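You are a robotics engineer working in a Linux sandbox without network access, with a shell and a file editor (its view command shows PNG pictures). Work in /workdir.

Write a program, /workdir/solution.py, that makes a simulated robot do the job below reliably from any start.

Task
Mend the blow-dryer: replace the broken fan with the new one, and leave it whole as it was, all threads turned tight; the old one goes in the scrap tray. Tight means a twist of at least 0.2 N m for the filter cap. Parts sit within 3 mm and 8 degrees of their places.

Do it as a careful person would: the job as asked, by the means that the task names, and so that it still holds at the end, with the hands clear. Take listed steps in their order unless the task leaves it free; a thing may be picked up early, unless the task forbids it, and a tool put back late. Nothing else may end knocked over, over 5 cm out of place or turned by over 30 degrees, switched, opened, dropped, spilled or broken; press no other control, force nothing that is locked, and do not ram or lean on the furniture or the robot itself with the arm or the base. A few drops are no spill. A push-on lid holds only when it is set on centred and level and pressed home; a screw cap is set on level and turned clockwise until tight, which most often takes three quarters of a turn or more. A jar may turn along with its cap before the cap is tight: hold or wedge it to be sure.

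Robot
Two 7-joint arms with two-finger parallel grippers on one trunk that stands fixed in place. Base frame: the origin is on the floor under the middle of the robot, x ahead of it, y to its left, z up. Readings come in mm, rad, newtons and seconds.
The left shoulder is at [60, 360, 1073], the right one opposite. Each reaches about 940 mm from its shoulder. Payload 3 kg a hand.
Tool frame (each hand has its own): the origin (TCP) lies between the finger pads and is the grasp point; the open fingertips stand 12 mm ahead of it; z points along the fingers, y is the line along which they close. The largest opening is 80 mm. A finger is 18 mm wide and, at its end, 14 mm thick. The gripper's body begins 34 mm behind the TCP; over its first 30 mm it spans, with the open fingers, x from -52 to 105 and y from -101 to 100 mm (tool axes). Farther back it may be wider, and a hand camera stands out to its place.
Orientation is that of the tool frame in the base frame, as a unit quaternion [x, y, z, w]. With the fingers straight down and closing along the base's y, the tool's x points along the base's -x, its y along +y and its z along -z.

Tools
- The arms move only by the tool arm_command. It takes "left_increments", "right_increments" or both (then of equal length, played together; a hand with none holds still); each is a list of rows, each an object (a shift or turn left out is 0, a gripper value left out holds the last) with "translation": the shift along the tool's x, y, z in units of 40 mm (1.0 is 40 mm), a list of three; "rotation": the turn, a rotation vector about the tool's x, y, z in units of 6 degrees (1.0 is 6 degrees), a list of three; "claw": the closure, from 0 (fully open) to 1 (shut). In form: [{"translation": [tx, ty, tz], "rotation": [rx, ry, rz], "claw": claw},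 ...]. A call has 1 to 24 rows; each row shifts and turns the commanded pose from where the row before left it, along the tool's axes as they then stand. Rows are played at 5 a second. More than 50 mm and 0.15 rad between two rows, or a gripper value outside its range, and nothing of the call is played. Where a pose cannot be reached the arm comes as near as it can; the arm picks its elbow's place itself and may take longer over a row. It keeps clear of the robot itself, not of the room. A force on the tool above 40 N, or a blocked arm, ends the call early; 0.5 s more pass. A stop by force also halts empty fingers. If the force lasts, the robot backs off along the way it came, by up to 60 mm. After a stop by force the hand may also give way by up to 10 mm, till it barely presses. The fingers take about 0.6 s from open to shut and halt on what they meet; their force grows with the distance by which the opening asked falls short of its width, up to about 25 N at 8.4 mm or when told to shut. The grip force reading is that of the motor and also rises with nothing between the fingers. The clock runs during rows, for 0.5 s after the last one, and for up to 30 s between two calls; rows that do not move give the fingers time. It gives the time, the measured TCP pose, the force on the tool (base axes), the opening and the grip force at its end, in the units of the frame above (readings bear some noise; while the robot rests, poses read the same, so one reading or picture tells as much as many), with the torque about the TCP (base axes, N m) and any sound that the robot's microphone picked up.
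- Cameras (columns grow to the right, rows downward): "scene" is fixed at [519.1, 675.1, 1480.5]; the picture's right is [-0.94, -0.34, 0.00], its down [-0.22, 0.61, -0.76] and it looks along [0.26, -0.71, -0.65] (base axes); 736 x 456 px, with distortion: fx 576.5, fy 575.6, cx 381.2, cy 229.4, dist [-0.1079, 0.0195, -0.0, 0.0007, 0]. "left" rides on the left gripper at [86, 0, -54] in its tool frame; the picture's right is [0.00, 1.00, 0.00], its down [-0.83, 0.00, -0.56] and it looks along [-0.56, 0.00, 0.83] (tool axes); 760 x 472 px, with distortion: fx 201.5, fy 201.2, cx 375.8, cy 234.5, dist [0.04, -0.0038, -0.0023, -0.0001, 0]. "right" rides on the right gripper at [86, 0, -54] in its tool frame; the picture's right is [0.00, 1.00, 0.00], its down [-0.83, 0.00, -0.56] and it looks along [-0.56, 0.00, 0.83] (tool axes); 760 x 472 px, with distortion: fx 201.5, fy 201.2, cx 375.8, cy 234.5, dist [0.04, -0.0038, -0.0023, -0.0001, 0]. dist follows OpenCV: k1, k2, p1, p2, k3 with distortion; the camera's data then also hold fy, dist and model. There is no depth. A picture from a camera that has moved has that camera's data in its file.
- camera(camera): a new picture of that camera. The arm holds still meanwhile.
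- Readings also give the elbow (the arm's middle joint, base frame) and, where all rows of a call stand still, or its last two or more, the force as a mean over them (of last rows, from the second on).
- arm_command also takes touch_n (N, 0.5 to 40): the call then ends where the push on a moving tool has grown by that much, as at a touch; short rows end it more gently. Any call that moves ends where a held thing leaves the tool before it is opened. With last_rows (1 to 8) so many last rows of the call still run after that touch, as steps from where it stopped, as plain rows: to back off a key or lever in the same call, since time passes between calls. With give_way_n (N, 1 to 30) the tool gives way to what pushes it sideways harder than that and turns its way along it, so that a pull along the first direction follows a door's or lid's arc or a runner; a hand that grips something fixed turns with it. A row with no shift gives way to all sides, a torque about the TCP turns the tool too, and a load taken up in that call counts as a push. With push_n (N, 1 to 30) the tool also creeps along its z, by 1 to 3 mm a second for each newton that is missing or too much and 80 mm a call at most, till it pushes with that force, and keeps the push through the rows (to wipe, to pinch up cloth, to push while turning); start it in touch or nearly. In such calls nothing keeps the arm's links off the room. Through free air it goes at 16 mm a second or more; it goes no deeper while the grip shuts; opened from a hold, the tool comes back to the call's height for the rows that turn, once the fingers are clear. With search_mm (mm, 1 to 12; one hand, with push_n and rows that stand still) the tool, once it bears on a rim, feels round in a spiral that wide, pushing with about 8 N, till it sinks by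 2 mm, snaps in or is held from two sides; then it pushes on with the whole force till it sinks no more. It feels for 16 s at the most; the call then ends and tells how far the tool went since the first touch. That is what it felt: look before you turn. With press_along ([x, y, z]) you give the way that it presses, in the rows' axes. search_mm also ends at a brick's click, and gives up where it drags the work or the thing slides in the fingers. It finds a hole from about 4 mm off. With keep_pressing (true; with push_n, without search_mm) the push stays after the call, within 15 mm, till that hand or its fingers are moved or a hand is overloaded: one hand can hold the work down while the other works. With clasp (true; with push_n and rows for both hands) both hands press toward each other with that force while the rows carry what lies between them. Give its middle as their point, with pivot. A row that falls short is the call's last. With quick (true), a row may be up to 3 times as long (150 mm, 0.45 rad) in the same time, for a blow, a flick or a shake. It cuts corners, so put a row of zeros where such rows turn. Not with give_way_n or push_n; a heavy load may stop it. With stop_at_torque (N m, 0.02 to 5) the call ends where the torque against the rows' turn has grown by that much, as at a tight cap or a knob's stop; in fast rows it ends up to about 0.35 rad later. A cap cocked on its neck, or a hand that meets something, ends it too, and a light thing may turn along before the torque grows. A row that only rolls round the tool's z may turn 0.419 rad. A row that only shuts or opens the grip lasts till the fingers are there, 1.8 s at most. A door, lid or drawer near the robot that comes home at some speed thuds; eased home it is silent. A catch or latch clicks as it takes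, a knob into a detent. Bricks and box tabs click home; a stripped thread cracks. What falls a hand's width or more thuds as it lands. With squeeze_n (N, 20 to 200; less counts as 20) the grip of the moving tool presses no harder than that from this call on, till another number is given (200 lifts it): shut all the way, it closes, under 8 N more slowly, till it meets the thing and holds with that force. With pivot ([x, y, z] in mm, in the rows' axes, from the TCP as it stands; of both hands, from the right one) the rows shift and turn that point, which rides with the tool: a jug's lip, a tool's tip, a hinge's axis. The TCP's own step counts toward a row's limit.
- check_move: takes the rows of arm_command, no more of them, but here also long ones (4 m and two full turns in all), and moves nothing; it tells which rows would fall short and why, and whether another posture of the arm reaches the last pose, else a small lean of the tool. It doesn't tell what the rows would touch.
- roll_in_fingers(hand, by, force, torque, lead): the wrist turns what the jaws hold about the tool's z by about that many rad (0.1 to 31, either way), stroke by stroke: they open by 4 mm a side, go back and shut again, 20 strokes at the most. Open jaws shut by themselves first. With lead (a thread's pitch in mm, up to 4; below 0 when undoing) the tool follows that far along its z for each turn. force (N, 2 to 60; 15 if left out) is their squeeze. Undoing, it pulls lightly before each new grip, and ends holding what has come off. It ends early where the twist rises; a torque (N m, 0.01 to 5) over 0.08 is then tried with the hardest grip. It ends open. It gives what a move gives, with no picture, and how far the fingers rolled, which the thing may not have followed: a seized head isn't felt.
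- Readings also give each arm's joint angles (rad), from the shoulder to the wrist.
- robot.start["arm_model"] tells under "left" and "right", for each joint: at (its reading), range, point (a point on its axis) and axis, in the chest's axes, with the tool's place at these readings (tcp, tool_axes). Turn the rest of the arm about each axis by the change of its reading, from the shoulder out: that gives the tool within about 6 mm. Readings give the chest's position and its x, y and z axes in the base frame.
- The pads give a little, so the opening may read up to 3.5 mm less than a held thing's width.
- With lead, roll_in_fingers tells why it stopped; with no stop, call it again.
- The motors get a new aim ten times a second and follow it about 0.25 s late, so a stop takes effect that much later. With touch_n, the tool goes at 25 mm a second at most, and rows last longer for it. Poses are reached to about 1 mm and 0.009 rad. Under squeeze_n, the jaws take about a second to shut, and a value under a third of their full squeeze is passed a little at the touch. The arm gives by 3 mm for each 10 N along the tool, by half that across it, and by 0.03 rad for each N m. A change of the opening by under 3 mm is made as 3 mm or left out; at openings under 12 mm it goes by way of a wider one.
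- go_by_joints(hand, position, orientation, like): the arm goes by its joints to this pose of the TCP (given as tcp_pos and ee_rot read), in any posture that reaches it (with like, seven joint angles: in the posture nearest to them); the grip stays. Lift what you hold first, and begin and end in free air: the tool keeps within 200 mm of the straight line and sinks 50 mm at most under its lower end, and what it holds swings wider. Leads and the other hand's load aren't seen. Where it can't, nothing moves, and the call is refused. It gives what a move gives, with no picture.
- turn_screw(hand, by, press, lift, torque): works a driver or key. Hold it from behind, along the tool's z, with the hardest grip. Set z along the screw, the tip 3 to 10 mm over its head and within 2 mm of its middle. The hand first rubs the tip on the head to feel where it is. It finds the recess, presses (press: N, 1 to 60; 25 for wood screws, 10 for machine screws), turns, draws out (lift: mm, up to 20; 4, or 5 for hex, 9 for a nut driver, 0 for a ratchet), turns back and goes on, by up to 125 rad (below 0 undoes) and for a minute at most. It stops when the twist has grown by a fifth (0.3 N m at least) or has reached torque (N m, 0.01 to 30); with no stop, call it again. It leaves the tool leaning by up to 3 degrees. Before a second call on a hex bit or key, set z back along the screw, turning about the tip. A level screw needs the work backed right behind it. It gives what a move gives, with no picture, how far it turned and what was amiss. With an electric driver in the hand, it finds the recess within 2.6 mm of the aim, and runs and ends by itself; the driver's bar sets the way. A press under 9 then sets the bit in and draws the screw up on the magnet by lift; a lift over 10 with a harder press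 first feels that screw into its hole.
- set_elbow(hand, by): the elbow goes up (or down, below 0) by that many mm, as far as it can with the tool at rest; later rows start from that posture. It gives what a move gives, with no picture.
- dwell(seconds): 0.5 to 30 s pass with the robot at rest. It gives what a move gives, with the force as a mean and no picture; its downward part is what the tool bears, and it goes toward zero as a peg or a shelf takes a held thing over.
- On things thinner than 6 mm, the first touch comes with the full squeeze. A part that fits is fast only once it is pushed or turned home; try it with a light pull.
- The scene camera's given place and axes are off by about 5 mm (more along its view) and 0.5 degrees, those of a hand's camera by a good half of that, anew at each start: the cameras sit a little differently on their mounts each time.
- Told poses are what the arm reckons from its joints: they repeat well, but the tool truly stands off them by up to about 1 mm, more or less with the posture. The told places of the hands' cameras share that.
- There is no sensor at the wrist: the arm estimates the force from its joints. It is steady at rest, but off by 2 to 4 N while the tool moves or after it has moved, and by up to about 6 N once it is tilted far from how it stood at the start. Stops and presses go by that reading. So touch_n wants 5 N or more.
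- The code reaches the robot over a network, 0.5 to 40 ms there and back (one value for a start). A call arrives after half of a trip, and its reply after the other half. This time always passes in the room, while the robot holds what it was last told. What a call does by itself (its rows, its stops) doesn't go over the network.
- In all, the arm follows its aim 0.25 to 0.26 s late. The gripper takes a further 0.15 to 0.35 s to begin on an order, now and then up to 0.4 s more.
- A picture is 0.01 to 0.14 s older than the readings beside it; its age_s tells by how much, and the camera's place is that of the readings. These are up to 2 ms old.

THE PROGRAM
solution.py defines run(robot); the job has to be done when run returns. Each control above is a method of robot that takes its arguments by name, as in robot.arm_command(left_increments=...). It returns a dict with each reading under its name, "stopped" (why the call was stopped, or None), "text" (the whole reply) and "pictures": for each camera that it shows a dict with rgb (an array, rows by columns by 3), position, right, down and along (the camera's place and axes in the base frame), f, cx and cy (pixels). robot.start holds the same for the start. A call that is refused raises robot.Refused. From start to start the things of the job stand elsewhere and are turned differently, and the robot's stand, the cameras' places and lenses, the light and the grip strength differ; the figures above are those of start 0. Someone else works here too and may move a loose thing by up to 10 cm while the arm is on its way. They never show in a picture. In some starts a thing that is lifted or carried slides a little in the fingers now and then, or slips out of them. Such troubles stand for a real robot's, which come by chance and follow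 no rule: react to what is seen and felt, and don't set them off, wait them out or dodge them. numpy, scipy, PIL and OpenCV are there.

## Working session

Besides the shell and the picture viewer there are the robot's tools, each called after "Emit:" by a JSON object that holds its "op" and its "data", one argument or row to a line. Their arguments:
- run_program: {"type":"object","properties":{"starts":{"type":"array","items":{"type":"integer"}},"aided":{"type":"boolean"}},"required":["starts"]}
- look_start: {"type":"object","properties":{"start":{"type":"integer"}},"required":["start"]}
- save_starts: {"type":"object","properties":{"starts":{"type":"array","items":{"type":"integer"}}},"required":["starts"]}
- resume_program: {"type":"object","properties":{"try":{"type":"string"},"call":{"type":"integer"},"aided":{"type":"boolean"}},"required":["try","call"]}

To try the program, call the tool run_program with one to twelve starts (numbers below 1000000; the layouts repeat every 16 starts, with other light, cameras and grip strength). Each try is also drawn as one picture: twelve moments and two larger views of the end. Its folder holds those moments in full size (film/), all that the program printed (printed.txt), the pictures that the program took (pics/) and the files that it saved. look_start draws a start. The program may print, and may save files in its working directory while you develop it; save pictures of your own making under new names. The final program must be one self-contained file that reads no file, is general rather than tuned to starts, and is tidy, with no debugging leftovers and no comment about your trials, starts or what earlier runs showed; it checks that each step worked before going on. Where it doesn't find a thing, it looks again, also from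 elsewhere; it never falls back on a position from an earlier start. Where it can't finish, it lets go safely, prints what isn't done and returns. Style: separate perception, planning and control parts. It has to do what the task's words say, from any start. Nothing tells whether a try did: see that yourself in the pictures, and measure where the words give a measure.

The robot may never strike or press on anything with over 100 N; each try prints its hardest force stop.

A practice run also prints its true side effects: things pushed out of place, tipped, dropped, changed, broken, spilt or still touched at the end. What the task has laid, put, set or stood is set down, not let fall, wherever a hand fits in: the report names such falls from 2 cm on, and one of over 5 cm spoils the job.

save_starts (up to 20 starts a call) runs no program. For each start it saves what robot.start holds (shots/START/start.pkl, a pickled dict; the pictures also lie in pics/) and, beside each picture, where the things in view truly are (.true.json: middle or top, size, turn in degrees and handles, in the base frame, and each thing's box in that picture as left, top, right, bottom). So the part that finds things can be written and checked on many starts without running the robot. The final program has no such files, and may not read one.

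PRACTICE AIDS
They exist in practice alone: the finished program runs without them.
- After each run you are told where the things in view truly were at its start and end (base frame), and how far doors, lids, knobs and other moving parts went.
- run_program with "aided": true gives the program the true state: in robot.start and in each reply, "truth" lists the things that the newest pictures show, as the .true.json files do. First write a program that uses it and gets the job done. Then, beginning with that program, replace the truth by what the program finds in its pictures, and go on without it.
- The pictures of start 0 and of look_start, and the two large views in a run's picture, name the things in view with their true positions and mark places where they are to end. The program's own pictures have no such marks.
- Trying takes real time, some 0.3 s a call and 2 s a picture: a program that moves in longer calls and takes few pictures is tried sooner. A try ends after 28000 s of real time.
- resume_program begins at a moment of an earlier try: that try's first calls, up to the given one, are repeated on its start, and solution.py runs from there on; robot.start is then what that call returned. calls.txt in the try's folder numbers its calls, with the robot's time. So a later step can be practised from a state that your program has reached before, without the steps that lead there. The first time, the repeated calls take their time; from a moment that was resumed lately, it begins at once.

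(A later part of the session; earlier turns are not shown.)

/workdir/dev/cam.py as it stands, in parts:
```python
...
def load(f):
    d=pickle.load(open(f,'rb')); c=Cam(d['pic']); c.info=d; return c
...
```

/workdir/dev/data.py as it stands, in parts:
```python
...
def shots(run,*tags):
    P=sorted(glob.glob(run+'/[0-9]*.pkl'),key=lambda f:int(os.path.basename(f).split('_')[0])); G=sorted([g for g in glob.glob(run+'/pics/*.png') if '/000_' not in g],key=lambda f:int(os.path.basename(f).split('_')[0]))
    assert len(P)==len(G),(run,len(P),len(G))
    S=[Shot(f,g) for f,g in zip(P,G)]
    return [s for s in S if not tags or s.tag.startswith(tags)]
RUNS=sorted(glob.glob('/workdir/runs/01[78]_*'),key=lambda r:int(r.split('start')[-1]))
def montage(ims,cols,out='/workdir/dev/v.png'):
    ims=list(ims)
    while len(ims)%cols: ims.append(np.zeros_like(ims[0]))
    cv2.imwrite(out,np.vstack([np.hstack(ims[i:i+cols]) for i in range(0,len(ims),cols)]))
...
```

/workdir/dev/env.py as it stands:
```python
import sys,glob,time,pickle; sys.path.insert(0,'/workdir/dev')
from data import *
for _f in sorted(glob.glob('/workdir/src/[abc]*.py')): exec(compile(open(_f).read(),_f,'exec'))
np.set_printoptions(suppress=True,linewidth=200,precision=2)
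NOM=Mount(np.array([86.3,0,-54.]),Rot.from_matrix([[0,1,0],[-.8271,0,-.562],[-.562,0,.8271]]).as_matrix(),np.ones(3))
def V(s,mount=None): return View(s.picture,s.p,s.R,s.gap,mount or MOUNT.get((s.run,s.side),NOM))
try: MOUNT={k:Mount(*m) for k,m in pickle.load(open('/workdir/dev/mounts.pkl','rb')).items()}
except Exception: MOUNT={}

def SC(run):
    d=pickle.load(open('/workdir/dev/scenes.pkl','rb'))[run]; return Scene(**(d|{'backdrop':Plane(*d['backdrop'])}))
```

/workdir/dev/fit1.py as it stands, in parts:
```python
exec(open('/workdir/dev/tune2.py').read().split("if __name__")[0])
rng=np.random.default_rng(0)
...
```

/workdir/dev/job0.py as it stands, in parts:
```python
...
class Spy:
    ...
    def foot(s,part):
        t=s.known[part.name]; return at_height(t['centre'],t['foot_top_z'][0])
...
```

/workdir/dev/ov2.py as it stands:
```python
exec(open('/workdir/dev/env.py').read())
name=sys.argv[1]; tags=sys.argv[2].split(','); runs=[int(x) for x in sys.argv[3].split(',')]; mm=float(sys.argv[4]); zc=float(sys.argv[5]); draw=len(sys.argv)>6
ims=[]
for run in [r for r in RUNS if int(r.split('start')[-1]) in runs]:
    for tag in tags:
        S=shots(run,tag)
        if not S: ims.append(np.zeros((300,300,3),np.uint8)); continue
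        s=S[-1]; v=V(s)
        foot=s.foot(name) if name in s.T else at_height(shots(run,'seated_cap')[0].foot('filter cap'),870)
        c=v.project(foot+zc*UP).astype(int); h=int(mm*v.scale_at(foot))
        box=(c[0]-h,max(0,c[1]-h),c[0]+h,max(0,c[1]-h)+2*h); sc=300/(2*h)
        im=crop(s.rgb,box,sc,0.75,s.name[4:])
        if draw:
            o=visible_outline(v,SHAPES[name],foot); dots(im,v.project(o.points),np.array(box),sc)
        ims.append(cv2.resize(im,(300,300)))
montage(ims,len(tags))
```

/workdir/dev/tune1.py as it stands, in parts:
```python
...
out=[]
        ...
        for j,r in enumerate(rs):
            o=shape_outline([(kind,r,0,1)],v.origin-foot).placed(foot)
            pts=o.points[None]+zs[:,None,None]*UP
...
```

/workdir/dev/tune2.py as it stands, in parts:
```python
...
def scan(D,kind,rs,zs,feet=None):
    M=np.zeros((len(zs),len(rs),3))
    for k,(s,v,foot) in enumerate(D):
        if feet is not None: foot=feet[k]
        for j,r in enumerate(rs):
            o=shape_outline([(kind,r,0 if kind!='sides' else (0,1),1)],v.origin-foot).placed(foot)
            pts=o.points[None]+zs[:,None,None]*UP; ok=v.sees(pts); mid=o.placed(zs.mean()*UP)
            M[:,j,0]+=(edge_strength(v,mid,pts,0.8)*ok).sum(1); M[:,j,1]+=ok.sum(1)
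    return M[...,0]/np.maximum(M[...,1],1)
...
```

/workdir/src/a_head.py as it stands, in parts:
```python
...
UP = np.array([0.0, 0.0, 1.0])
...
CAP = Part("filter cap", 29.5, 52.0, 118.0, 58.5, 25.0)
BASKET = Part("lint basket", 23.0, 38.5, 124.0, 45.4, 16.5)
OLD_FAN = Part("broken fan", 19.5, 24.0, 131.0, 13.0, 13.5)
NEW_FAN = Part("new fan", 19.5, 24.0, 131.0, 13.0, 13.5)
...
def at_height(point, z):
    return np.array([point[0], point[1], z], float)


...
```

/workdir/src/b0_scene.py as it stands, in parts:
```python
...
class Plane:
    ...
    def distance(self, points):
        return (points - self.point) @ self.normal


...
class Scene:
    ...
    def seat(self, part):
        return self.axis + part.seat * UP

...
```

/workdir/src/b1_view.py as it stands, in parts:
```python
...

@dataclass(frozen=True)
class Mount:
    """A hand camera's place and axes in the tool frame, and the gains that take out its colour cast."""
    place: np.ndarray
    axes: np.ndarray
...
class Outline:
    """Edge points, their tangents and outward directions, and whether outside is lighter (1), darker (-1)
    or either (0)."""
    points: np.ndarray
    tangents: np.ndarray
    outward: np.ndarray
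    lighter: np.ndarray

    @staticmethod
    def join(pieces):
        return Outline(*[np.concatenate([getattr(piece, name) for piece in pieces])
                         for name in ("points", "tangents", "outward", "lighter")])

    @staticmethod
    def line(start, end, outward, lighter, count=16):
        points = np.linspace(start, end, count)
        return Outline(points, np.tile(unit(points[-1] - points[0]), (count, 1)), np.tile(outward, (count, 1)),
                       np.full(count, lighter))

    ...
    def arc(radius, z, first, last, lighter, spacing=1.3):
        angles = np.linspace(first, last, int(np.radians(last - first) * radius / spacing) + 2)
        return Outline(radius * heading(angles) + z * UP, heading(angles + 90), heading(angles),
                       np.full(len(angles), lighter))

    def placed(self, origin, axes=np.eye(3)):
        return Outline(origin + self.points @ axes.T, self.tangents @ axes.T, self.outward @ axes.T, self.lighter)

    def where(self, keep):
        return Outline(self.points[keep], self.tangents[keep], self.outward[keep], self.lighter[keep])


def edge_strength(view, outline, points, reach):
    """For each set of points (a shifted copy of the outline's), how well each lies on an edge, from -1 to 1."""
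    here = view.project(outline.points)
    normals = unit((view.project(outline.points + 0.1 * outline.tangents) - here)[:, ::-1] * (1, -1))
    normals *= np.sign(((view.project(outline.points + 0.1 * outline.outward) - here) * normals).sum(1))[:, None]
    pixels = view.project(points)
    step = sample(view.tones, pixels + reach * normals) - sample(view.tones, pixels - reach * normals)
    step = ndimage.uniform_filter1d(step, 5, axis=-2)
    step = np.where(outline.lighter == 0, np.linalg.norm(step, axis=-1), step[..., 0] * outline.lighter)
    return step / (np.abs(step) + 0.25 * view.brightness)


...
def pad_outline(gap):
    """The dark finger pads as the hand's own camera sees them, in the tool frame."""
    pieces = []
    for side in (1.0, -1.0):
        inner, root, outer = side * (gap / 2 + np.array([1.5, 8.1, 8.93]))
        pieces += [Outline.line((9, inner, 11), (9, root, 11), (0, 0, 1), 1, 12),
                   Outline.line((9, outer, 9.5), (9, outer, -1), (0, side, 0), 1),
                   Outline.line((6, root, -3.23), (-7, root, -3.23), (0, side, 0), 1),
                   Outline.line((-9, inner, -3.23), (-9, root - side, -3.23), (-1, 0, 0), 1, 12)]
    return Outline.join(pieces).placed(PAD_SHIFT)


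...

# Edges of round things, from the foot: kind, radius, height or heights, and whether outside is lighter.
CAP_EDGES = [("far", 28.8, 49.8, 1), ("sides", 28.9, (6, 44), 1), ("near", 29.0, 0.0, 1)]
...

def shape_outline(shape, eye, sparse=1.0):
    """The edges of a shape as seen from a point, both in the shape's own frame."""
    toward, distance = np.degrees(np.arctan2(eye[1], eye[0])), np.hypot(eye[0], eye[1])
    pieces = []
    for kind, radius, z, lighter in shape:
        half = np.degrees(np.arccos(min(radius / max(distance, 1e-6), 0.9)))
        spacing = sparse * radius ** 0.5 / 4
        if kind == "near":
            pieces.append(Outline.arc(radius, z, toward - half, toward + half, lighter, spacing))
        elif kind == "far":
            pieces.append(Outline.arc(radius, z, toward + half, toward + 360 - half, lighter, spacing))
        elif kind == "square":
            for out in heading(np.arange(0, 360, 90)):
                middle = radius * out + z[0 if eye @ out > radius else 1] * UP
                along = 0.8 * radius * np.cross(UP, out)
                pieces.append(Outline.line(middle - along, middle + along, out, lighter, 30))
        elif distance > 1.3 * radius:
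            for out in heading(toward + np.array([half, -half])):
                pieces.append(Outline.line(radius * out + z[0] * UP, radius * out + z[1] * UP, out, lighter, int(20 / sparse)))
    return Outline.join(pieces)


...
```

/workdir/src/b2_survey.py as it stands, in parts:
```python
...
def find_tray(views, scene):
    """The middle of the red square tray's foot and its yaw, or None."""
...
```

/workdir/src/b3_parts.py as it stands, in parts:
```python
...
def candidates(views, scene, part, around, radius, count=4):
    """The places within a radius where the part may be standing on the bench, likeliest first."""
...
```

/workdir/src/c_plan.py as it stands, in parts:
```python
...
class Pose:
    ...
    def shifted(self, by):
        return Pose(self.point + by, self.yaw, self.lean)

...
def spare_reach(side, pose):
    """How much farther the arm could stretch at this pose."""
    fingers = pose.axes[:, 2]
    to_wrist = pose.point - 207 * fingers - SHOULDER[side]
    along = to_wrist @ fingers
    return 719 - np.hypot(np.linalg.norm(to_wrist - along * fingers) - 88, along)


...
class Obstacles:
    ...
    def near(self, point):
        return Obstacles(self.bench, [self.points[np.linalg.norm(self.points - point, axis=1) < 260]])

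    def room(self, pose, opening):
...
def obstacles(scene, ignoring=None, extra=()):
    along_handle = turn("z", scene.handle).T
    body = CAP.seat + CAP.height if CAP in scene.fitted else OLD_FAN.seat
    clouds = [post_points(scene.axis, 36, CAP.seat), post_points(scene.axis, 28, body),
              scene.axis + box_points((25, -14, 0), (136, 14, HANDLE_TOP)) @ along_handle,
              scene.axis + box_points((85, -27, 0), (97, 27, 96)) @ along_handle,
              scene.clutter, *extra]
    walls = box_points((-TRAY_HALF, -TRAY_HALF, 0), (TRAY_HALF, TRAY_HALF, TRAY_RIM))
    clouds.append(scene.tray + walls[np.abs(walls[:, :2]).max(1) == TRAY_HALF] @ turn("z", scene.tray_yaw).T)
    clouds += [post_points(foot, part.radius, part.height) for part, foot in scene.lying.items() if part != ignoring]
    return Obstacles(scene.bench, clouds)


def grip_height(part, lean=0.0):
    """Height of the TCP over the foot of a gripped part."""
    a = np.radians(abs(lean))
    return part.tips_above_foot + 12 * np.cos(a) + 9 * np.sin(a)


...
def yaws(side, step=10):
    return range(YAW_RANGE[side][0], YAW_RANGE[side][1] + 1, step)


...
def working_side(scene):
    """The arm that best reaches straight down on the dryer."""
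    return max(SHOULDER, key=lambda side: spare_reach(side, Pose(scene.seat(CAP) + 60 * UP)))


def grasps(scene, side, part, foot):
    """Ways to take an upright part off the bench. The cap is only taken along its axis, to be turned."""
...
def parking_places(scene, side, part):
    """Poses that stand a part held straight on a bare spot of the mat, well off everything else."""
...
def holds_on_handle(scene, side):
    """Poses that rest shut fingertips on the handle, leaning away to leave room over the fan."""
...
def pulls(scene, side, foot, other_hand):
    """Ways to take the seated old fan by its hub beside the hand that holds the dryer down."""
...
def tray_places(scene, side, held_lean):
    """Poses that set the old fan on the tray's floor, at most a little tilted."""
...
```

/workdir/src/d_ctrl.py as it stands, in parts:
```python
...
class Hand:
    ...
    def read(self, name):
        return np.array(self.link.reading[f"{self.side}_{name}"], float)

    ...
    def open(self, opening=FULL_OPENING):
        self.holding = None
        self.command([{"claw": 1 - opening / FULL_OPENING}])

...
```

```bash
cd /workdir && python3 - <<'EOF'
import re
s=open('src/b1_view.py').read()
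s=s.replace('''@dataclass
class Outline:
    """Edge points, their tangents and outward directions, and whether outside is lighter (1), darker (-1)
    or either (0)."""''','''LIGHTER, DARKER, LESS_RED, DIFFERENT = (1, 0, 0), (-1, 0, 0), (0, 0, -1), (0, 0, 0)


@dataclass
class Outline:
    """Edge points, their tangents and outward directions, and how the tones change going outward."""''')
s=s.replace('    lighter: np.ndarray','    change: np.ndarray').replace('"outward", "lighter")','"outward", "change")')
s=s.replace('np.full(count, lighter)','np.tile(change, (count, 1))').replace('np.full(len(angles), lighter)','np.tile(change, (len(angles), 1))')
s=s.replace('np.where(outline.lighter == 0, np.linalg.norm(step, axis=-1), step[..., 0] * outline.lighter)','np.where(outline.change.any(1), (step * outline.change).sum(-1), np.linalg.norm(step, axis=-1))')
s=s.replace('self.lighter','self.change').replace(', lighter',', change')
s=s.replace('(0, 0, 1), 1, 12)','(0, 0, 1), LIGHTER, 12)').replace('(0, side, 0), 1)','(0, side, 0), LIGHTER)').replace('(-1, 0, 0), 1, 12)','(-1, 0, 0), LIGHTER, 12)')
a=s.index('# Edges of round things'); b=s.index('def shape_outline')
s=s[:a]+'''# Edges of upright things: kind, radius, height or heights over the foot, and the change going outward.
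CAP_EDGES = [("far", 28.8, 49.8, LIGHTER), ("sides", 28.9, (6, 44), LIGHTER), ("near", 29.0, 0.0, LIGHTER)]
BASKET_TOP = [("far", 22.3, 38.0, DIFFERENT), ("far", 20.0, 37.7, LIGHTER), ("near", 22.4, 36.3, DARKER),
              ("near", 19.5, 36.5, LIGHTER), ("sides", 22.3, (10, 32), DIFFERENT)]
FAN_EDGES = [("far", 6.9, 22.5, DARKER), ("near", 7.1, 22.5, DARKER), ("near", 20.0, 0.5, DARKER)]
TRAY_EDGES = [("square", 49.0, (1.0, 25.0), LESS_RED)]
SHAPES = {
    "filter cap": CAP_EDGES,
    "lint basket": BASKET_TOP + [("near", 23.0, -0.3, LIGHTER)],
    "seated basket": BASKET_TOP + [("near", 23.2, 7.5, DARKER)],
    "new fan": FAN_EDGES,
    "held fan": [("near", 20.0, 0.25, DARKER), ("near", 18.6, 1.3, LIGHTER), ("sides", 6.6, (12, 21), DARKER)],
    "broken fan": FAN_EDGES,
    "motor": [("far", 11.2, 0.0, DARKER), ("near", 11.1, 0.0, DARKER), ("far", 2.5, 13.9, DARKER), ("near", 2.5, 13.9, DARKER)],
}


'''+s[b:]
open('src/b1_view.py','w').write(s)
for f in ('dev/tune2.py','dev/tune1.py'):
    t=open(f).read().replace("else (0,1),1)]","else (0,1),LIGHTER)]").replace("(kind,r,0,1)]","(kind,r,0,LIGHTER)]"); open(f,'w').write(t)
EOF
grep -n "lighter" src/*.py; python3 -W ignore dev/sv1.py | grep axis | cut -c60-115
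cat > dev/pf2.py <<'EOF'
exec(open('/workdir/dev/env.py').read())
for run in RUNS:
    sc=SC(run); sc.fitted=[]; out=[]
    for s in shots(run,'tray_high','tray_low'):
        r=find_tray([V(s)],sc); t=s.tray
        out.append(((r[0]-t['top'])[:2].round(1),r[1]) if r and t else None)
    print(run[-7:],'tray',out)
for part,tags in ((NEW_FAN,('fetch_high_fan','fetch_low_fan')),(BASKET,('fetch_high_basket','fetch_low_basket','parked_basket')),(CAP,('fetch_high_cap','fetch_low_cap'))):
  for tag in tags:
    rows=[]
    for run in RUNS:
        sc=SC(run); sc.fitted=[]
        for s in shots(run,tag):
            tr=s.foot(part.name); C=candidates([V(s)],sc,part,tr,120)
            good=[q for f,q in C if np.linalg.norm((f-tr)[:2])<5]; bad=[q for f,q in C if np.linalg.norm((f-tr)[:2])>=5]
            rows.append((max(good,default=0),max(bad,default=0)))
    print(tag,'true',np.array(rows)[:,0],'\n     false',np.array(rows)[:,1])
EOF
python3 -W ignore dev/pf2.py
```

```text
 tray [-0.09  1.22] -1.0 -90.0 back 111.1 0.58 -0.026 ma
 tray [ 0.87 -0.68] -1.0 -90.0 back 104.1 0.56 0.006 mat
 tray [-1.15 -0.46] 1.0 -90.0 back 109.9 0.57 -0.012 mat
 tray [-0.7  -0.93] -1.0 -90.0 back 113.0 0.57 0.026 mat
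 tray [-2.01  0.88] 1.0 -90.0 back 104.7 0.55 -0.009 mat
 tray [ 1.64 -2.01] -1.0 -90.0 back 110.0 0.59 -0.016 ma
 tray [ 0.7  -1.36] -1.0 -90.0 back 108.5 0.57 -0.000 ma
 tray [-0.34 -0.27] -1.0 -90.0 back 117.9 0.58 0.010 mat
 tray [ 0.95 -0.4 ] 1.0 -90.0 back 107.3 0.58 -0.007 mat
 tray [-0.28 -1.42] 1.0 -90.0 back 112.9 0.59 0.014 mat 
 tray [-0.59 -0.2 ] -7.0 -7.0 back 104.9 0.58 -0.007 mat
 tray [0.62 0.25] 1.0 -90.0 back 107.9 0.57 -0.004 mat [
 tray [ 1.05 -1.19] 1.0 -90.0 back 108.1 0.57 0.007 mat 
_start1 tray [(array([0.8, 0.5]), 1.0), (array([ 2.1, -0.2]), 1.0)]
_start2 tray [(array([ 1.5, -0.6]), 1.0), (array([ 2.3, -1.2]), -1.0)]
_start3 tray [(array([-1. ,  0.7]), -1.0), (array([ 1.7, -0.1]), -1.0)]
_start4 tray [(array([-0. ,  0.4]), -1.0), (array([ 1.4, -0.5]), -1.0)]
_start5 tray [(array([-1.8,  2. ]), 1.0), (array([-1.3,  1.6]), -1.0)]
_start6 tray [(array([ 0.4, -1.3]), -1.0), (array([ 1.7, -1.4]), -1.0)]
_start7 tray [(array([-0.1, -1. ]), -1.0), (array([ 1.7, -1.5]), -1.0)]
_start8 tray [(array([ 0.3, -1.4]), -1.0), (array([ 2.3, -0.5]), -1.0)]
_start9 tray [(array([ 0.3, -0.3]), -1.0), (array([1.6, 0.1]), -1.0)]
start10 tray []
start11 tray [(array([1.1, 1.4]), -7.0), (array([1.6, 2.3]), -7.0)]
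start12 tray [(array([-1.5,  2.3]), -1.0), (array([-1.4,  3. ]), -1.0)]
start13 tray [(array([ 0.2, -0.6]), 1.0), (array([ 0.6, -1.1]), -1.0)]
fetch_high_fan true [0.42 0.4  0.45 0.37 0.43 0.48 0.47 0.45 0.46 0.47 0.48 0.33 0.43 0.39] 
     false [0.15 0.23 0.29 0.29 0.33 0.22 0.29 0.21 0.19 0.35 0.36 0.27 0.21 0.23]
fetch_low_fan true [0.44 0.44 0.   0.41 0.52 0.48 0.49 0.48 0.47 0.46 0.48 0.43 0.38] 
     false [0.21 0.17 0.47 0.28 0.25 0.24 0.23 0.22 0.25 0.19 0.28 0.19 0.21]
fetch_high_basket true [0.   0.15 0.   0.2  0.18 0.17 0.   0.   0.19 0.   0.1  0.17] 
     false [0.13 0.15 0.19 0.12 0.16 0.14 0.14 0.19 0.13 0.2  0.14 0.16]
fetch_low_basket true [0.18 0.24 0.23 0.24 0.25 0.24 0.24 0.29 0.23 0.28 0.21 0.24] 
     false [0.15 0.16 0.15 0.12 0.1  0.13 0.17 0.13 0.12 0.21 0.15 0.11]
parked_basket true [0.23 0.29 0.18 0.2  0.22 0.23 0.3  0.26 0.23 0.28 0.24 0.24] 
     false [0.1  0.09 0.15 0.13 0.11 0.13 0.13 0.18 0.14 0.25 0.1  0.14]
fetch_high_cap true [0.39 0.44 0.43 0.43 0.49 0.49 0.51 0.46 0.47 0.4  0.48] 
     false [0.15 0.17 0.18 0.19 0.19 0.16 0.17 0.17 0.19 0.19 0.17]
fetch_low_cap true [0.41 0.46 0.4  0.41 0.44 0.47 0.48 0.42 0.49 0.39 0.43] 
     false [0.13 0.11 0.09 0.15 0.12 0.14 0.13 0.16 0.14 0.11 0.12]
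```

```bash
cd /workdir && python3 dev/ov2.py "lint basket" shaft,fetch_high_basket,fetch_low_basket,parked_basket,over_basket 1,3,8,12 42 20
```

```text
(no output)
```

View /workdir/dev/v.png

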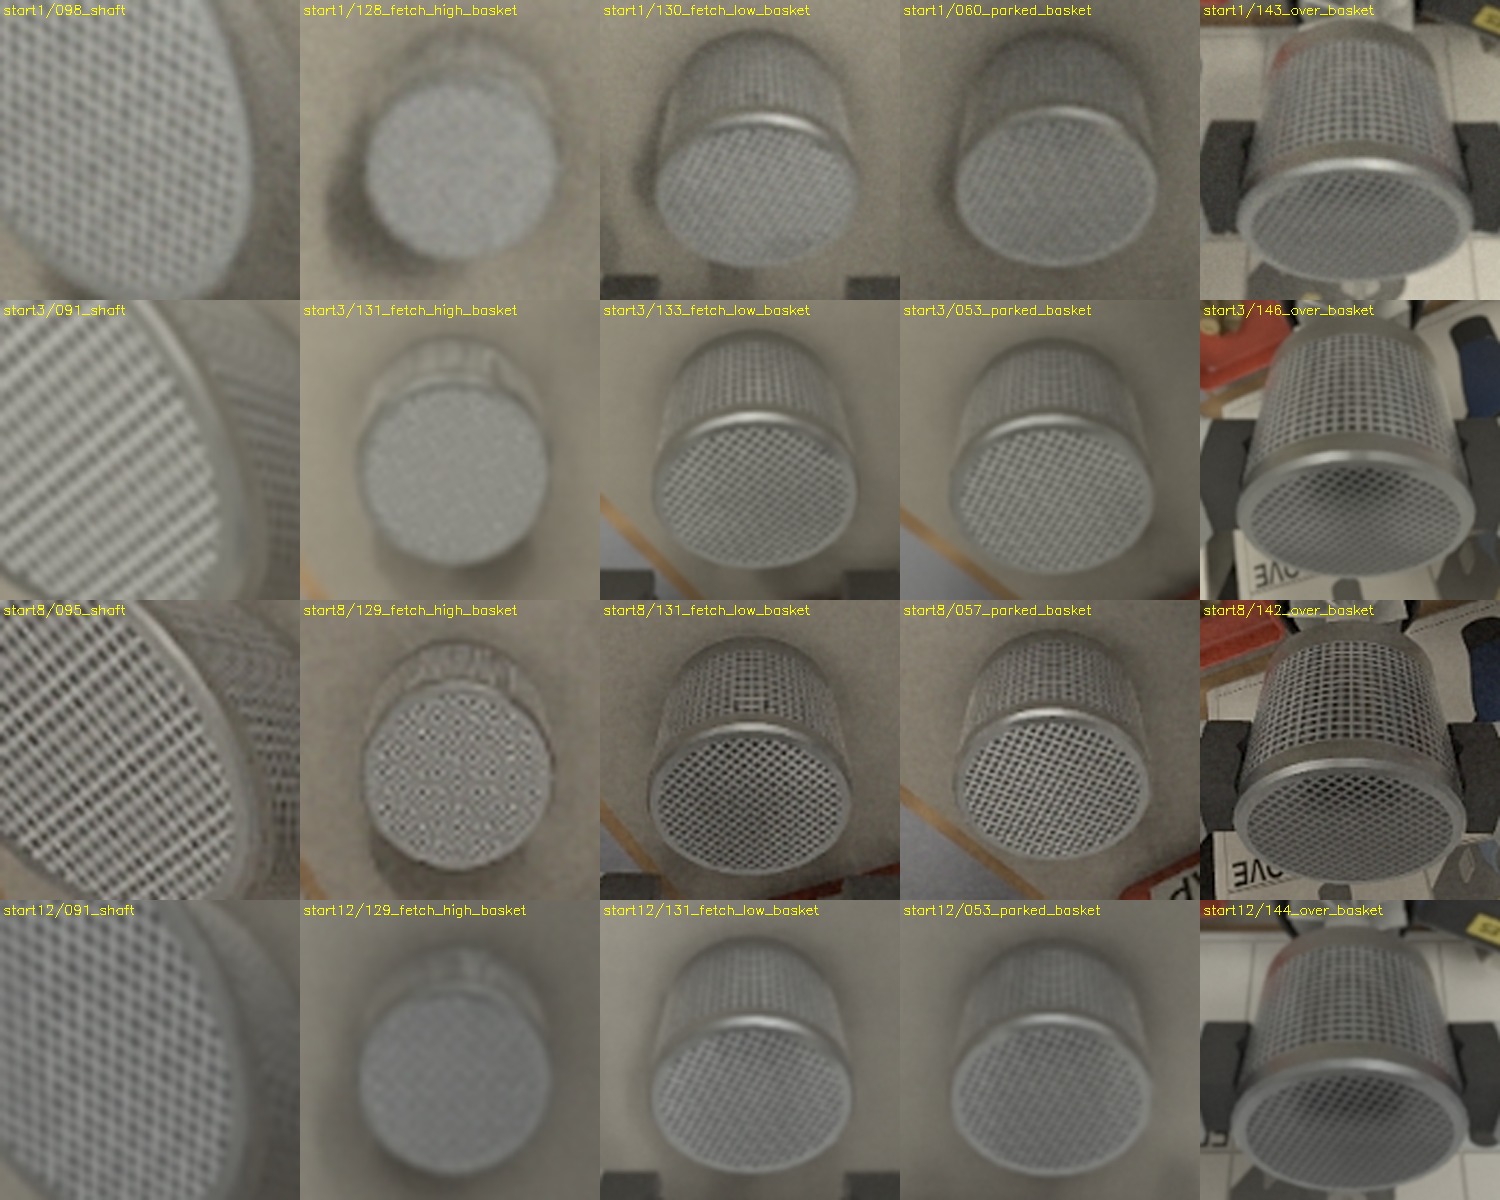

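```bash
cd /workdir && cat > dev/pf3.py <<'EOF'
exec(open('/workdir/dev/env.py').read())
def ev(part,tags,verbose=False):
  for tag in tags:
    rows=[]
    for run in RUNS:
        sc=SC(run); sc.fitted=[]
        for s in shots(run,tag):
            tr=s.foot(part.name); C=candidates([V(s)],sc,part,tr,120)
            good=[q for f,q in C if np.linalg.norm((f-tr)[:2])<5]; bad=[(q,f) for f,q in C if np.linalg.norm((f-tr)[:2])>=5]
            rows.append((max(good,default=0),bad[0][0]))
            if verbose and bad[0][0]>0.26: print(s.name,round(bad[0][0],2),(bad[0][1]-sc.axis).round(),{k:(s.foot(k)-sc.axis).round()[:2] for k in ('new fan','filter cap','lint basket') if k in s.T and np.linalg.norm((s.foot(k)-bad[0][1])[:2])<50})
    print(tag,'true',np.array(rows)[:,0],'\n     false',np.array(rows)[:,1])
ev(NEW_FAN,('fetch_high_fan','fetch_low_fan'),True)
for W in ((-0.5,-2,0),(-0.3,-3,0),(-0.7,-3,0)):
    print(W); SHAPES['lint basket']=[("far",22.3,38,W),("near",22.0,37.5,W)]
    ev(BASKET,('fetch_high_basket','fetch_low_basket'))
EOF
python3 -W ignore dev/pf3.py
```

```text
018_start3/094_fetch_high_fan 0.29 [-174.   93.    0.] {}
018_start3/099_fetch_high_fan 0.29 [-174.   88.    0.] {}
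018_start3/102_fetch_high_fan 0.33 [-174.  132.    0.] {}
018_start5/098_fetch_high_fan 0.29 [-176.   85.    0.] {}
018_start8/098_fetch_high_fan 0.35 [-176.   88.    0.] {}
018_start9/098_fetch_high_fan 0.36 [-172.   87.    0.] {}
018_start11/096_fetch_high_fan 0.27 [-165.  143.    0.] {}
fetch_high_fan true [0.42 0.4  0.45 0.37 0.43 0.48 0.47 0.45 0.46 0.47 0.48 0.33 0.43 0.39] 
     false [0.15 0.23 0.29 0.29 0.33 0.22 0.29 0.21 0.19 0.35 0.36 0.27 0.21 0.23]
018_start3/096_fetch_low_fan 0.47 [-98. 123.   0.] {'new fan': array([-102.,  141.])}
018_start3/104_fetch_low_fan 0.28 [-174.  131.    0.] {}
018_start11/098_fetch_low_fan 0.28 [-156.  162.    0.] {}
fetch_low_fan true [0.44 0.44 0.   0.41 0.52 0.48 0.49 0.48 0.47 0.46 0.48 0.43 0.38] 
     false [0.21 0.17 0.47 0.28 0.25 0.24 0.23 0.22 0.25 0.19 0.28 0.19 0.21]
(-0.5, -2, 0)
fetch_high_basket true [0.38 0.42 0.31 0.4  0.36 0.41 0.45 0.44 0.39 0.38 0.34 0.39] 
     false [0.2  0.2  0.23 0.22 0.27 0.26 0.21 0.25 0.25 0.24 0.23 0.21]
fetch_low_basket true [0.32 0.38 0.36 0.34 0.37 0.36 0.4  0.38 0.38 0.43 0.31 0.36] 
     false [0.21 0.19 0.22 0.16 0.16 0.17 0.22 0.22 0.18 0.45 0.19 0.13]
(-0.3, -3, 0)
fetch_high_basket true [0.41 0.43 0.37 0.41 0.37 0.42 0.49 0.46 0.41 0.42 0.36 0.41] 
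     false [0.24 0.24 0.26 0.26 0.3  0.3  0.24 0.28 0.3  0.27 0.25 0.24]
fetch_low_basket true [0.35 0.4  0.4  0.37 0.38 0.38 0.44 0.41 0.4  0.46 0.33 0.39] 
     false [0.22 0.22 0.24 0.2  0.19 0.21 0.23 0.25 0.2  0.51 0.2  0.15]
(-0.7, -3, 0)
fetch_high_basket true [0.47 0.51 0.4  0.49 0.45 0.49 0.55 0.53 0.48 0.47 0.42 0.48] 
     false [0.24 0.25 0.28 0.27 0.32 0.31 0.25 0.3  0.31 0.3  0.26 0.26]
fetch_low_basket true [0.4  0.47 0.45 0.43 0.45 0.44 0.49 0.47 0.47 0.52 0.39 0.45] 
     false [0.25 0.23 0.27 0.2  0.21 0.21 0.26 0.26 0.22 0.53 0.23 0.16]
```

```bash
cd /workdir && python3 - <<'EOF'
s=open('src/c_plan.py').read()
s=s.replace('''              scene.clutter, *extra]
''','''              scene.clutter, *extra]
    foot = scene.lying.get(ignoring, scene.axis)
    clouds.append(scene.low_clutter[np.linalg.norm((scene.low_clutter - foot)[:, :2], axis=1) > 55])
''')
open('src/c_plan.py','w').write(s)
EOF
cat > dev/plan2.py <<'EOF'
exec(open('/workdir/dev/env.py').read())
for run in RUNS:
    sc=SC(run); side=working_side(sc); t=time.time()
    fan=next(s.foot('new fan') for s in shots(run,'wide','survey') if 'new fan' in s.T); sc.lying={NEW_FAN:fan}
    out=[]
    for part in (CAP,BASKET):
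        sc.fitted.remove(part); P=parking_places(sc,side,part); sc.lying[part]=at_height(P[0].point,sc.bench); out.append(((P[0].point-sc.axis)[:2].round().tolist(),P[0].yaw))
    H=holds_on_handle(sc,'left'); U=pulls(sc,'right',sc.seat(OLD_FAN),H[0]); sc.fitted=[]
    T=tray_places(sc,'right',U[0].lean); G=grasps(sc,side,NEW_FAN,fan)
    rm=lambda p,o,ig=None: round(float(obstacles(sc,ig).room(p,o)),1)
    print(run[-7:],side,out,'hold',H[0].yaw,H[0].lean,'pull',U[0].yaw,U[0].lean,'tray',len(T),T and (T[0].yaw,T[0].lean,rm(T[0],23)),'fan',len(G),G and (G[0].yaw,G[0].lean,rm(G[0],33,NEW_FAN)),'%.1fs'%(time.time()-t))
EOF
python3 -W ignore dev/plan2.py
```

```text
_start1 left [([-100.0, 80.0], 0), ([-100.0, -70.0], 0)] hold -80 45 pull 70 15 tray 241 (-40, 8, 16.0) fan 27 (-80, 0, 11.2) 1.7s
_start2 left [([-90.0, 100.0], 0), ([-100.0, -60.0], 0)] hold -80 45 pull 70 15 tray 210 (-40, 8, 16.0) fan 0 [] 1.7s
_start3 left [([-100.0, -60.0], 0), ([-120.0, 30.0], -40)] hold -80 45 pull 70 15 tray 188 (-30, 1, 16.0) fan 140 (0, 0, 16.0) 1.5s
_start4 right [([-100.0, -60.0], 0), ([-50.0, 120.0], -40)] hold -80 45 pull 70 15 tray 226 (-30, 1, 16.0) fan 225 (0, 0, 16.0) 1.7s
_start5 left [([-100.0, -60.0], 0), ([-70.0, 130.0], -40)] hold -80 45 pull 70 15 tray 151 (50, 1, 15.9) fan 108 (-25, 0, 16.0) 1.3s
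_start6 left [([-100.0, -60.0], 0), ([-60.0, 120.0], -40)] hold -80 45 pull 70 15 tray 246 (50, 1, 16.0) fan 202 (0, 0, 16.0) 1.7s
_start7 left [([-90.0, 100.0], 0), ([-100.0, -60.0], 0)] hold -80 45 pull 70 15 tray 203 (-40, 8, 16.0) fan 3 (-75, 0, 4.9) 1.8s
_start8 left [([-100.0, -60.0], 0), ([-120.0, 30.0], -40)] hold -80 45 pull 70 15 tray 268 (140, 8, 16.0) fan 203 (0, 0, 16.0) 1.7s
_start9 left [([-100.0, -60.0], 0), ([-120.0, 130.0], -40)] hold -80 45 pull 70 15 tray 228 (60, 1, 16.0) fan 33 (-40, 10, 13.7) 1.7s
start10 right [([-100.0, -60.0], 0), ([-120.0, -150.0], 40)] hold -80 45 pull 70 15 tray 220 (140, 8, 16.0) fan 74 (-30, 0, 16.0) 1.6s
start11 left [([-100.0, -120.0], 0), ([10.0, -120.0], -40)] hold -80 45 pull 70 15 tray 375 (0, 8, 16.0) fan 107 (0, 0, 11.3) 1.5s
start12 left [([-90.0, 100.0], 0), ([-110.0, -90.0], 0)] hold -80 45 pull 70 22 tray 107 (-40, 8, 15.8) fan 155 (5, 0, 16.0) 1.3s
start13 left [([-100.0, -60.0], 0), ([-110.0, 50.0], -40)] hold -80 45 pull 70 28 tray 42 (50, 14, 10.0) fan 119 (0, 0, 16.0) 1.3s
```

```bash
cd /workdir && cat > dev/plan3.py <<'EOF'
exec(open('/workdir/dev/env.py').read())
for run in (RUNS[1],RUNS[6]):
  for trim in (0,10,20,30,100):
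    sc=SC(run); side=working_side(sc); sc.fitted=[]
    fan=next(s.foot('new fan') for s in shots(run,'wide','survey') if 'new fan' in s.T); sc.lying={NEW_FAN:fan}
    sheet=np.abs(sc.backdrop.distance(sc.clutter))<0.01; sc.clutter=sc.clutter-(~sheet)[:,None]*trim*UP
    ob=obstacles(sc,NEW_FAN).near(fan); res=[]
    for lean in (0,10,-10,20,-20,-30,30):
        for yaw in yaws(side,5):
            p=Pose(fan+grip_height(NEW_FAN,lean)*UP,yaw,lean); r=ob.room(p,33)
            if r>0: res.append((round(float(r),1),yaw,lean,round(spare_reach(side,p)),round(spare_reach(side,p.shifted(sc.seat(NEW_FAN)-fan+30*UP)))))
    print(run[-7:],trim,sorted(res)[::-1][:7])
EOF
python3 -W ignore dev/plan3.py; grep -h "fetch new" runs/018_start{2,7}/printed.txt; python3 - <<'EOF'
import json,glob
for f in glob.glob('/workdir/shots/2/pics/*true.json')[:1]:
    for t in json.load(open(f)) if isinstance(json.load(open(f)),list) else json.load(open(f)).get('things',[]): print({k:v for k,v in t.items() if k!='box'})
EOF
```

```text
_start2 0 []
_start2 10 []
_start2 20 [(1.0, 20, -20, -7, 16)]
_start2 30 [(1.0, 20, -20, -7, 16)]
_start2 100 [(1.0, 20, -20, -7, 16)]
_start7 0 [(4.9, -75, 0, 98, 50), (3.7, -85, -10, 85, 29), (2.3, -70, 0, 98, 50), (1.2, -90, -10, 88, 32), (0.7, -60, 0, 98, 50), (0.7, -65, 0, 98, 50)]
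_start7 10 [(5.9, -80, 0, 98, 50), (5.3, -75, 0, 98, 50), (3.9, -85, -10, 85, 29), (3.5, -65, 0, 98, 50), (2.8, -70, 10, 115, 76), (2.7, -60, 0, 98, 50), (2.4, -70, 0, 98, 50)]
_start7 20 [(10.7, -90, 0, 98, 50), (10.7, -95, 0, 98, 50), (10.5, -85, 0, 98, 50), (9.0, -70, 10, 115, 76), (8.6, -100, 0, 98, 50), (7.4, -80, 0, 98, 50), (7.1, -75, 10, 113, 74)]
_start7 30 [(14.0, -90, 0, 98, 50), (12.1, -95, 0, 98, 50), (10.5, -85, 0, 98, 50), (10.1, 70, -10, 93, 54), (9.0, -65, 10, 117, 78), (9.0, -70, 10, 115, 76), (9.0, -75, 10, 113, 74)]
_start7 100 [(14.0, -90, 0, 98, 50), (12.1, -95, 0, 98, 50), (11.9, -200, -10, 128, 86), (10.5, -85, 0, 98, 50), (10.1, 70, -10, 93, 54), (9.1, -45, 10, 124, 84), (9.0, -20, 10, 128, 86)]
102 fetch new fan Pose(point=array([791.        , 228.        , 766.88052664]), yaw=40, lean=-10)
97 fetch new fan Pose(point=array([739. , 185. , 765.5]), yaw=-90, lean=0)
{'name': 'new fan', 'centre': [791.0, 228.0, 752.0], 'size': [39.0, 39.0, 24.0], 'yaw': -83.0, 'tilt': 0, 'foot_top_z': [740.0, 764.0]}
{'name': 'filter cap', 'centre': [728.0, 62.0, 884.0], 'size': [59.0, 59.0, 52.0], 'yaw': -25.0, 'tilt': 0, 'foot_top_z': [858.0, 910.0]}
{'name': 'scrap tray', 'top': [758.0, -68.0, 744.0], 'size': [94.0, 94.0], 'yaw': -90.0}
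{'name': 'cord inlet', 'centre': [596.0, 305.0, 750.0], 'size': [24.0, 16.0, 21.0], 'yaw': -90.0, 'tilt': 0, 'foot_top_z': [740.0, 761.0]}
{'name': 'little funnel', 'centre': [703.0, -166.0, 762.0], 'size': [35.0, 35.0, 44.0], 'yaw': -90.0, 'tilt': 0, 'foot_top_z': [740.0, 784.0]}
{'name': 'little pot', 'centre': [613.0, -206.0, 753.0], 'size': [38.0, 38.0, 27.0], 'yaw': -90.0, 'tilt': 0, 'foot_top_z': [740.0, 767.0]}
{'name': 'capacitor', 'centre': [588.0, 385.0, 750.0], 'size': [22.0, 12.0, 21.0], 'yaw': -90.0, 'tilt': 0, 'foot_top_z': [740.0, 761.0]}
{'name': 'square lotion bottle', 'centre': [708.0, -233.0, 779.0], 'size': [34.0, 34.0, 78.0], 'yaw': -82.0, 'tilt': 0, 'foot_top_z': [740.0, 818.0]}
{'name': 'blow-dryer body', 'centre': [750.0, 108.0, 813.0], 'size': [68.0, 170.0, 146.0], 'yaw': -25.0, 'tilt': 0, 'foot_top_z': [740.0, 886.0]}
{'name': 'little pot', 'centre': [613.0, -286.0, 753.0], 'size': [38.0, 38.0, 27.0], 'yaw': -90.0, 'tilt': 0, 'foot_top_z': [740.0, 767.0]}
{'name': 'square shampoo bottle', 'centre': [788.0, -166.0, 779.0], 'size': [34.0, 34.0, 78.0], 'yaw': -82.0, 'tilt': 0, 'foot_top_z': [740.0, 818.0]}
{'name': 'switch block', 'centre': [596.0, 457.0, 750.0], 'size': [32.0, 34.0, 21.0], 'yaw': -90.0, 'tilt': 0, 'foot_top_z': [740.0, 761.0]}
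{'name': 'scrap tray', 'centre': [758.0, -68.0, 753.0], 'size': [100.0, 100.0, 26.0], 'yaw': -90.0, 'tilt': 0, 'foot_top_z': [740.0, 766.0]}
{'name': 'top shell', 'centre': [730.0, 348.0, 763.0], 'size': [148.0, 166.0, 30.0], 'yaw': -90.0, 'tilt': 0, 'foot_top_z': [748.0, 778.0]}
{'name': 'square spray bottle', 'centre': [788.0, -233.0, 779.0], 'size': [34.0, 34.0, 78.0], 'yaw': -82.0, 'tilt': 0, 'foot_top_z': [740.0, 818.0]}
{'name': 'cold shot button', 'centre': [666.0, 457.0, 750.0], 'size': [32.0, 13.0, 21.0], 'yaw': -90.0, 'tilt': 0, 'foot_top_z': [740.0, 761.0]}
```

```bash
cd /workdir && cat > dev/plan3.py <<'EOF'
exec(open('/workdir/dev/env.py').read())
for run in (RUNS[1],RUNS[6]):
  for trim in (0,20):
   for side in ('left',):
    sc=SC(run); sc.fitted=[]
    fan=next(s.foot('new fan') for s in shots(run,'wide','survey') if 'new fan' in s.T); sc.lying={NEW_FAN:fan}
    sheet=np.abs(sc.backdrop.distance(sc.clutter))<0.01; sc.clutter=sc.clutter-(~sheet)[:,None]*trim*UP
    ob=obstacles(sc,NEW_FAN).near(fan); res=[]
    for lean in range(-60,41,5):
        for yaw in range(-220,140,5):
            p=Pose(fan+grip_height(NEW_FAN,lean)*UP,yaw,lean); r=ob.room(p,33)
            if r>0: res.append((round(float(r),1),yaw,lean,round(spare_reach(side,p))))
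    print(run[-7:],trim,sorted(res)[::-1][:22])
EOF
python3 -W ignore dev/plan3.py
```

```text
_start2 0 []
_start2 20 [(1.0, 20, -20, -7), (0.2, 135, -15, 93)]
_start7 0 [(4.9, -75, 0, 98), (3.7, -85, -10, 85), (3.5, -80, -5, 91), (2.3, -70, 0, 98), (1.7, -75, -5, 89), (1.2, -90, -10, 88), (0.7, -60, 0, 98), (0.7, -65, 0, 98), (0.3, 0, 35, 174), (0.3, -75, 5, 106), (0.3, -180, -35, 174)]
_start7 20 [(10.7, -90, 0, 98), (10.7, -95, 0, 98), (10.5, -85, 0, 98), (9.0, -70, 10, 115), (8.6, -100, 0, 98), (8.3, -90, -5, 93), (7.4, -80, 0, 98), (7.2, -65, 5, 108), (7.2, -75, 5, 106), (7.1, -75, 10, 113), (7.0, -85, -5, 92), (6.5, -65, 10, 117), (6.4, -80, 5, 104), (6.2, -70, 5, 107), (5.7, -115, 10, 90), (5.5, 75, -5, 97), (5.3, -75, 0, 98), (5.2, 70, -5, 96), (5.1, -95, -5, 95), (5.1, -110, 5, 96), (4.8, 75, 0, 98), (4.8, -105, 0, 98)]
```

```bash
cd /workdir && ls runs/010*/ runs/010*/pics; sed -n 1,200p runs/018_start2/printed.txt | sed -n '/fetch new/,+6p'; ls runs/018_start2/film | head -20
```

```text
runs/010_start0/:
calls.txt
film
film.png
front.pkl
front2.pkl
pics
printed.txt
side.pkl
solution.py

runs/010_start0/pics:
000_left.json
000_left.png
000_right.json
000_right.png
000_scene.json
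000_scene.png
005_left.json
005_left.png
007_left.json
007_left.png
009_left.json
009_left.png
102 fetch new fan Pose(point=array([791.        , 228.        , 766.88052664]), yaw=40, lean=-10)
111 picked_fan inhand [ -0.2  -1.2 -15.7] tilt 0 gap 12.8
113 raised_fan inhand [ -0.2  -0.7 -15.9] tilt 1 gap 12.8
115 over_fan inhand [ -0.7  -1.2 -15.7] tilt 1 gap 12.8
120 insert fan [0 0] True 2.3
121 inserted_fan inhand [ -1.2  -0.8 -16.2] tilt 0 gap 12.8
122    press 2.9 2.2
00_0s.png
01_12s.png
02_23s.png
03_97s.png
04_109s.png
05_124s.png
06_140s.png
07_161s.png
08_179s.png
09_212s.png
10_238s.png
11_294s.png
```

```bash
cd /workdir && python3 -W ignore - <<'EOF'
exec(open('/workdir/dev/env.py').read())
ims=[]
import json
for f in ('front','front2','side'):
    d=pickle.load(open(f'runs/010_start0/{f}.pkl','rb')); print(f,type(d),list(d)[:20] if isinstance(d,dict) else len(d))
ims=[cv2.imread(f'runs/010_start0/pics/00{k}_left.png') for k in (5,7,9)]
s=shots(RUNS[1],'picked_fan')[0]; ims.append(cv2.imread(s.png))
montage(ims,2)
EOF
cat runs/010_start0/solution.py | tail -30
```

```text
front <class 'dict'> ['pic', 'p', 'R', 'truth']
front2 <class 'dict'> ['pic', 'p', 'R', 'truth']
side <class 'dict'> ['pic', 'p', 'R', 'truth']
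        return rep
    def show(s,tag=''):
        k=s.side
        e=Rot.from_matrix(s.R@np.diag([-1.,1,-1])).as_euler('zyx',degrees=True).round(1)
        print(tag,'t',s.last['time'],'p',s.p,'e',e,'F',s.F,'T',s.T,'gap',s.gap,'gf',s.last[k+'_gripper_force'],'q7',s.last[k+'_joint angles'][6],'stop',s.last['stopped'])
    def snap(s,name,cam=None):
        rep=s.r.camera(camera=cam or s.side)
        pic=rep['pictures'][cam or s.side]
        pickle.dump(dict(pic=pic,p=s.p,R=s.R,truth=rep.get('truth')),open(name+'.pkl','wb'))
        return rep
def truth(rep,keys=('fan','filter','blow','lint','scrap','guard')):
    for t in rep.get('truth',[]):
        if any(k in t['name'] for k in keys): print('     ',{k:v for k,v in t.items() if k!='box'})
def extra(rep):
    print('   |',[l for l in rep['text'].split('\n') if not l.startswith(('left_','right_','chest','time'))])
def tr(rep,keys=('fan','filter','blow','lint','guard')):
    print('     ',' | '.join(f"{t['name'][:12]} {t['centre']} y{t['yaw']} t{t['tilt']} {t['foot_top_z']}" for t in rep.get('truth',[]) if any(k in t['name'] for k in keys) and 'centre' in t))
def run(robot):
    L=Arm(robot,'left'); R=Arm(robot,'right')
    R.go([600,-100,1000],down(0),claw=1); R.show()
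    Rl=np.array([[0,0,1.],[-1,0,0],[0,-1,0]]).T   # x up, z toward -y
    Rl=Rl@Rot.from_euler('y',34,degrees=True).as_matrix()
    L.note(R.last)
    L.go([560,200,1000],down(-60,30)); L.show()
    L.go([600,100,1030],down(-90,56)); L.show()
    c=L.snap('side')
    R.note(L.last); R.go([600,-100,1000],down(90)); R.show(); L.snap('front')
    R.cmd([{'claw':0}]); L.snap('front2')
    print(robot.check_move(right_increments=R.rows(np.array([800,112,900.]),down(0),step=100))['text'])
    print(robot.check_move(right_increments=R.rows(np.array([600,112,1000.]),down(0),step=100)))
```

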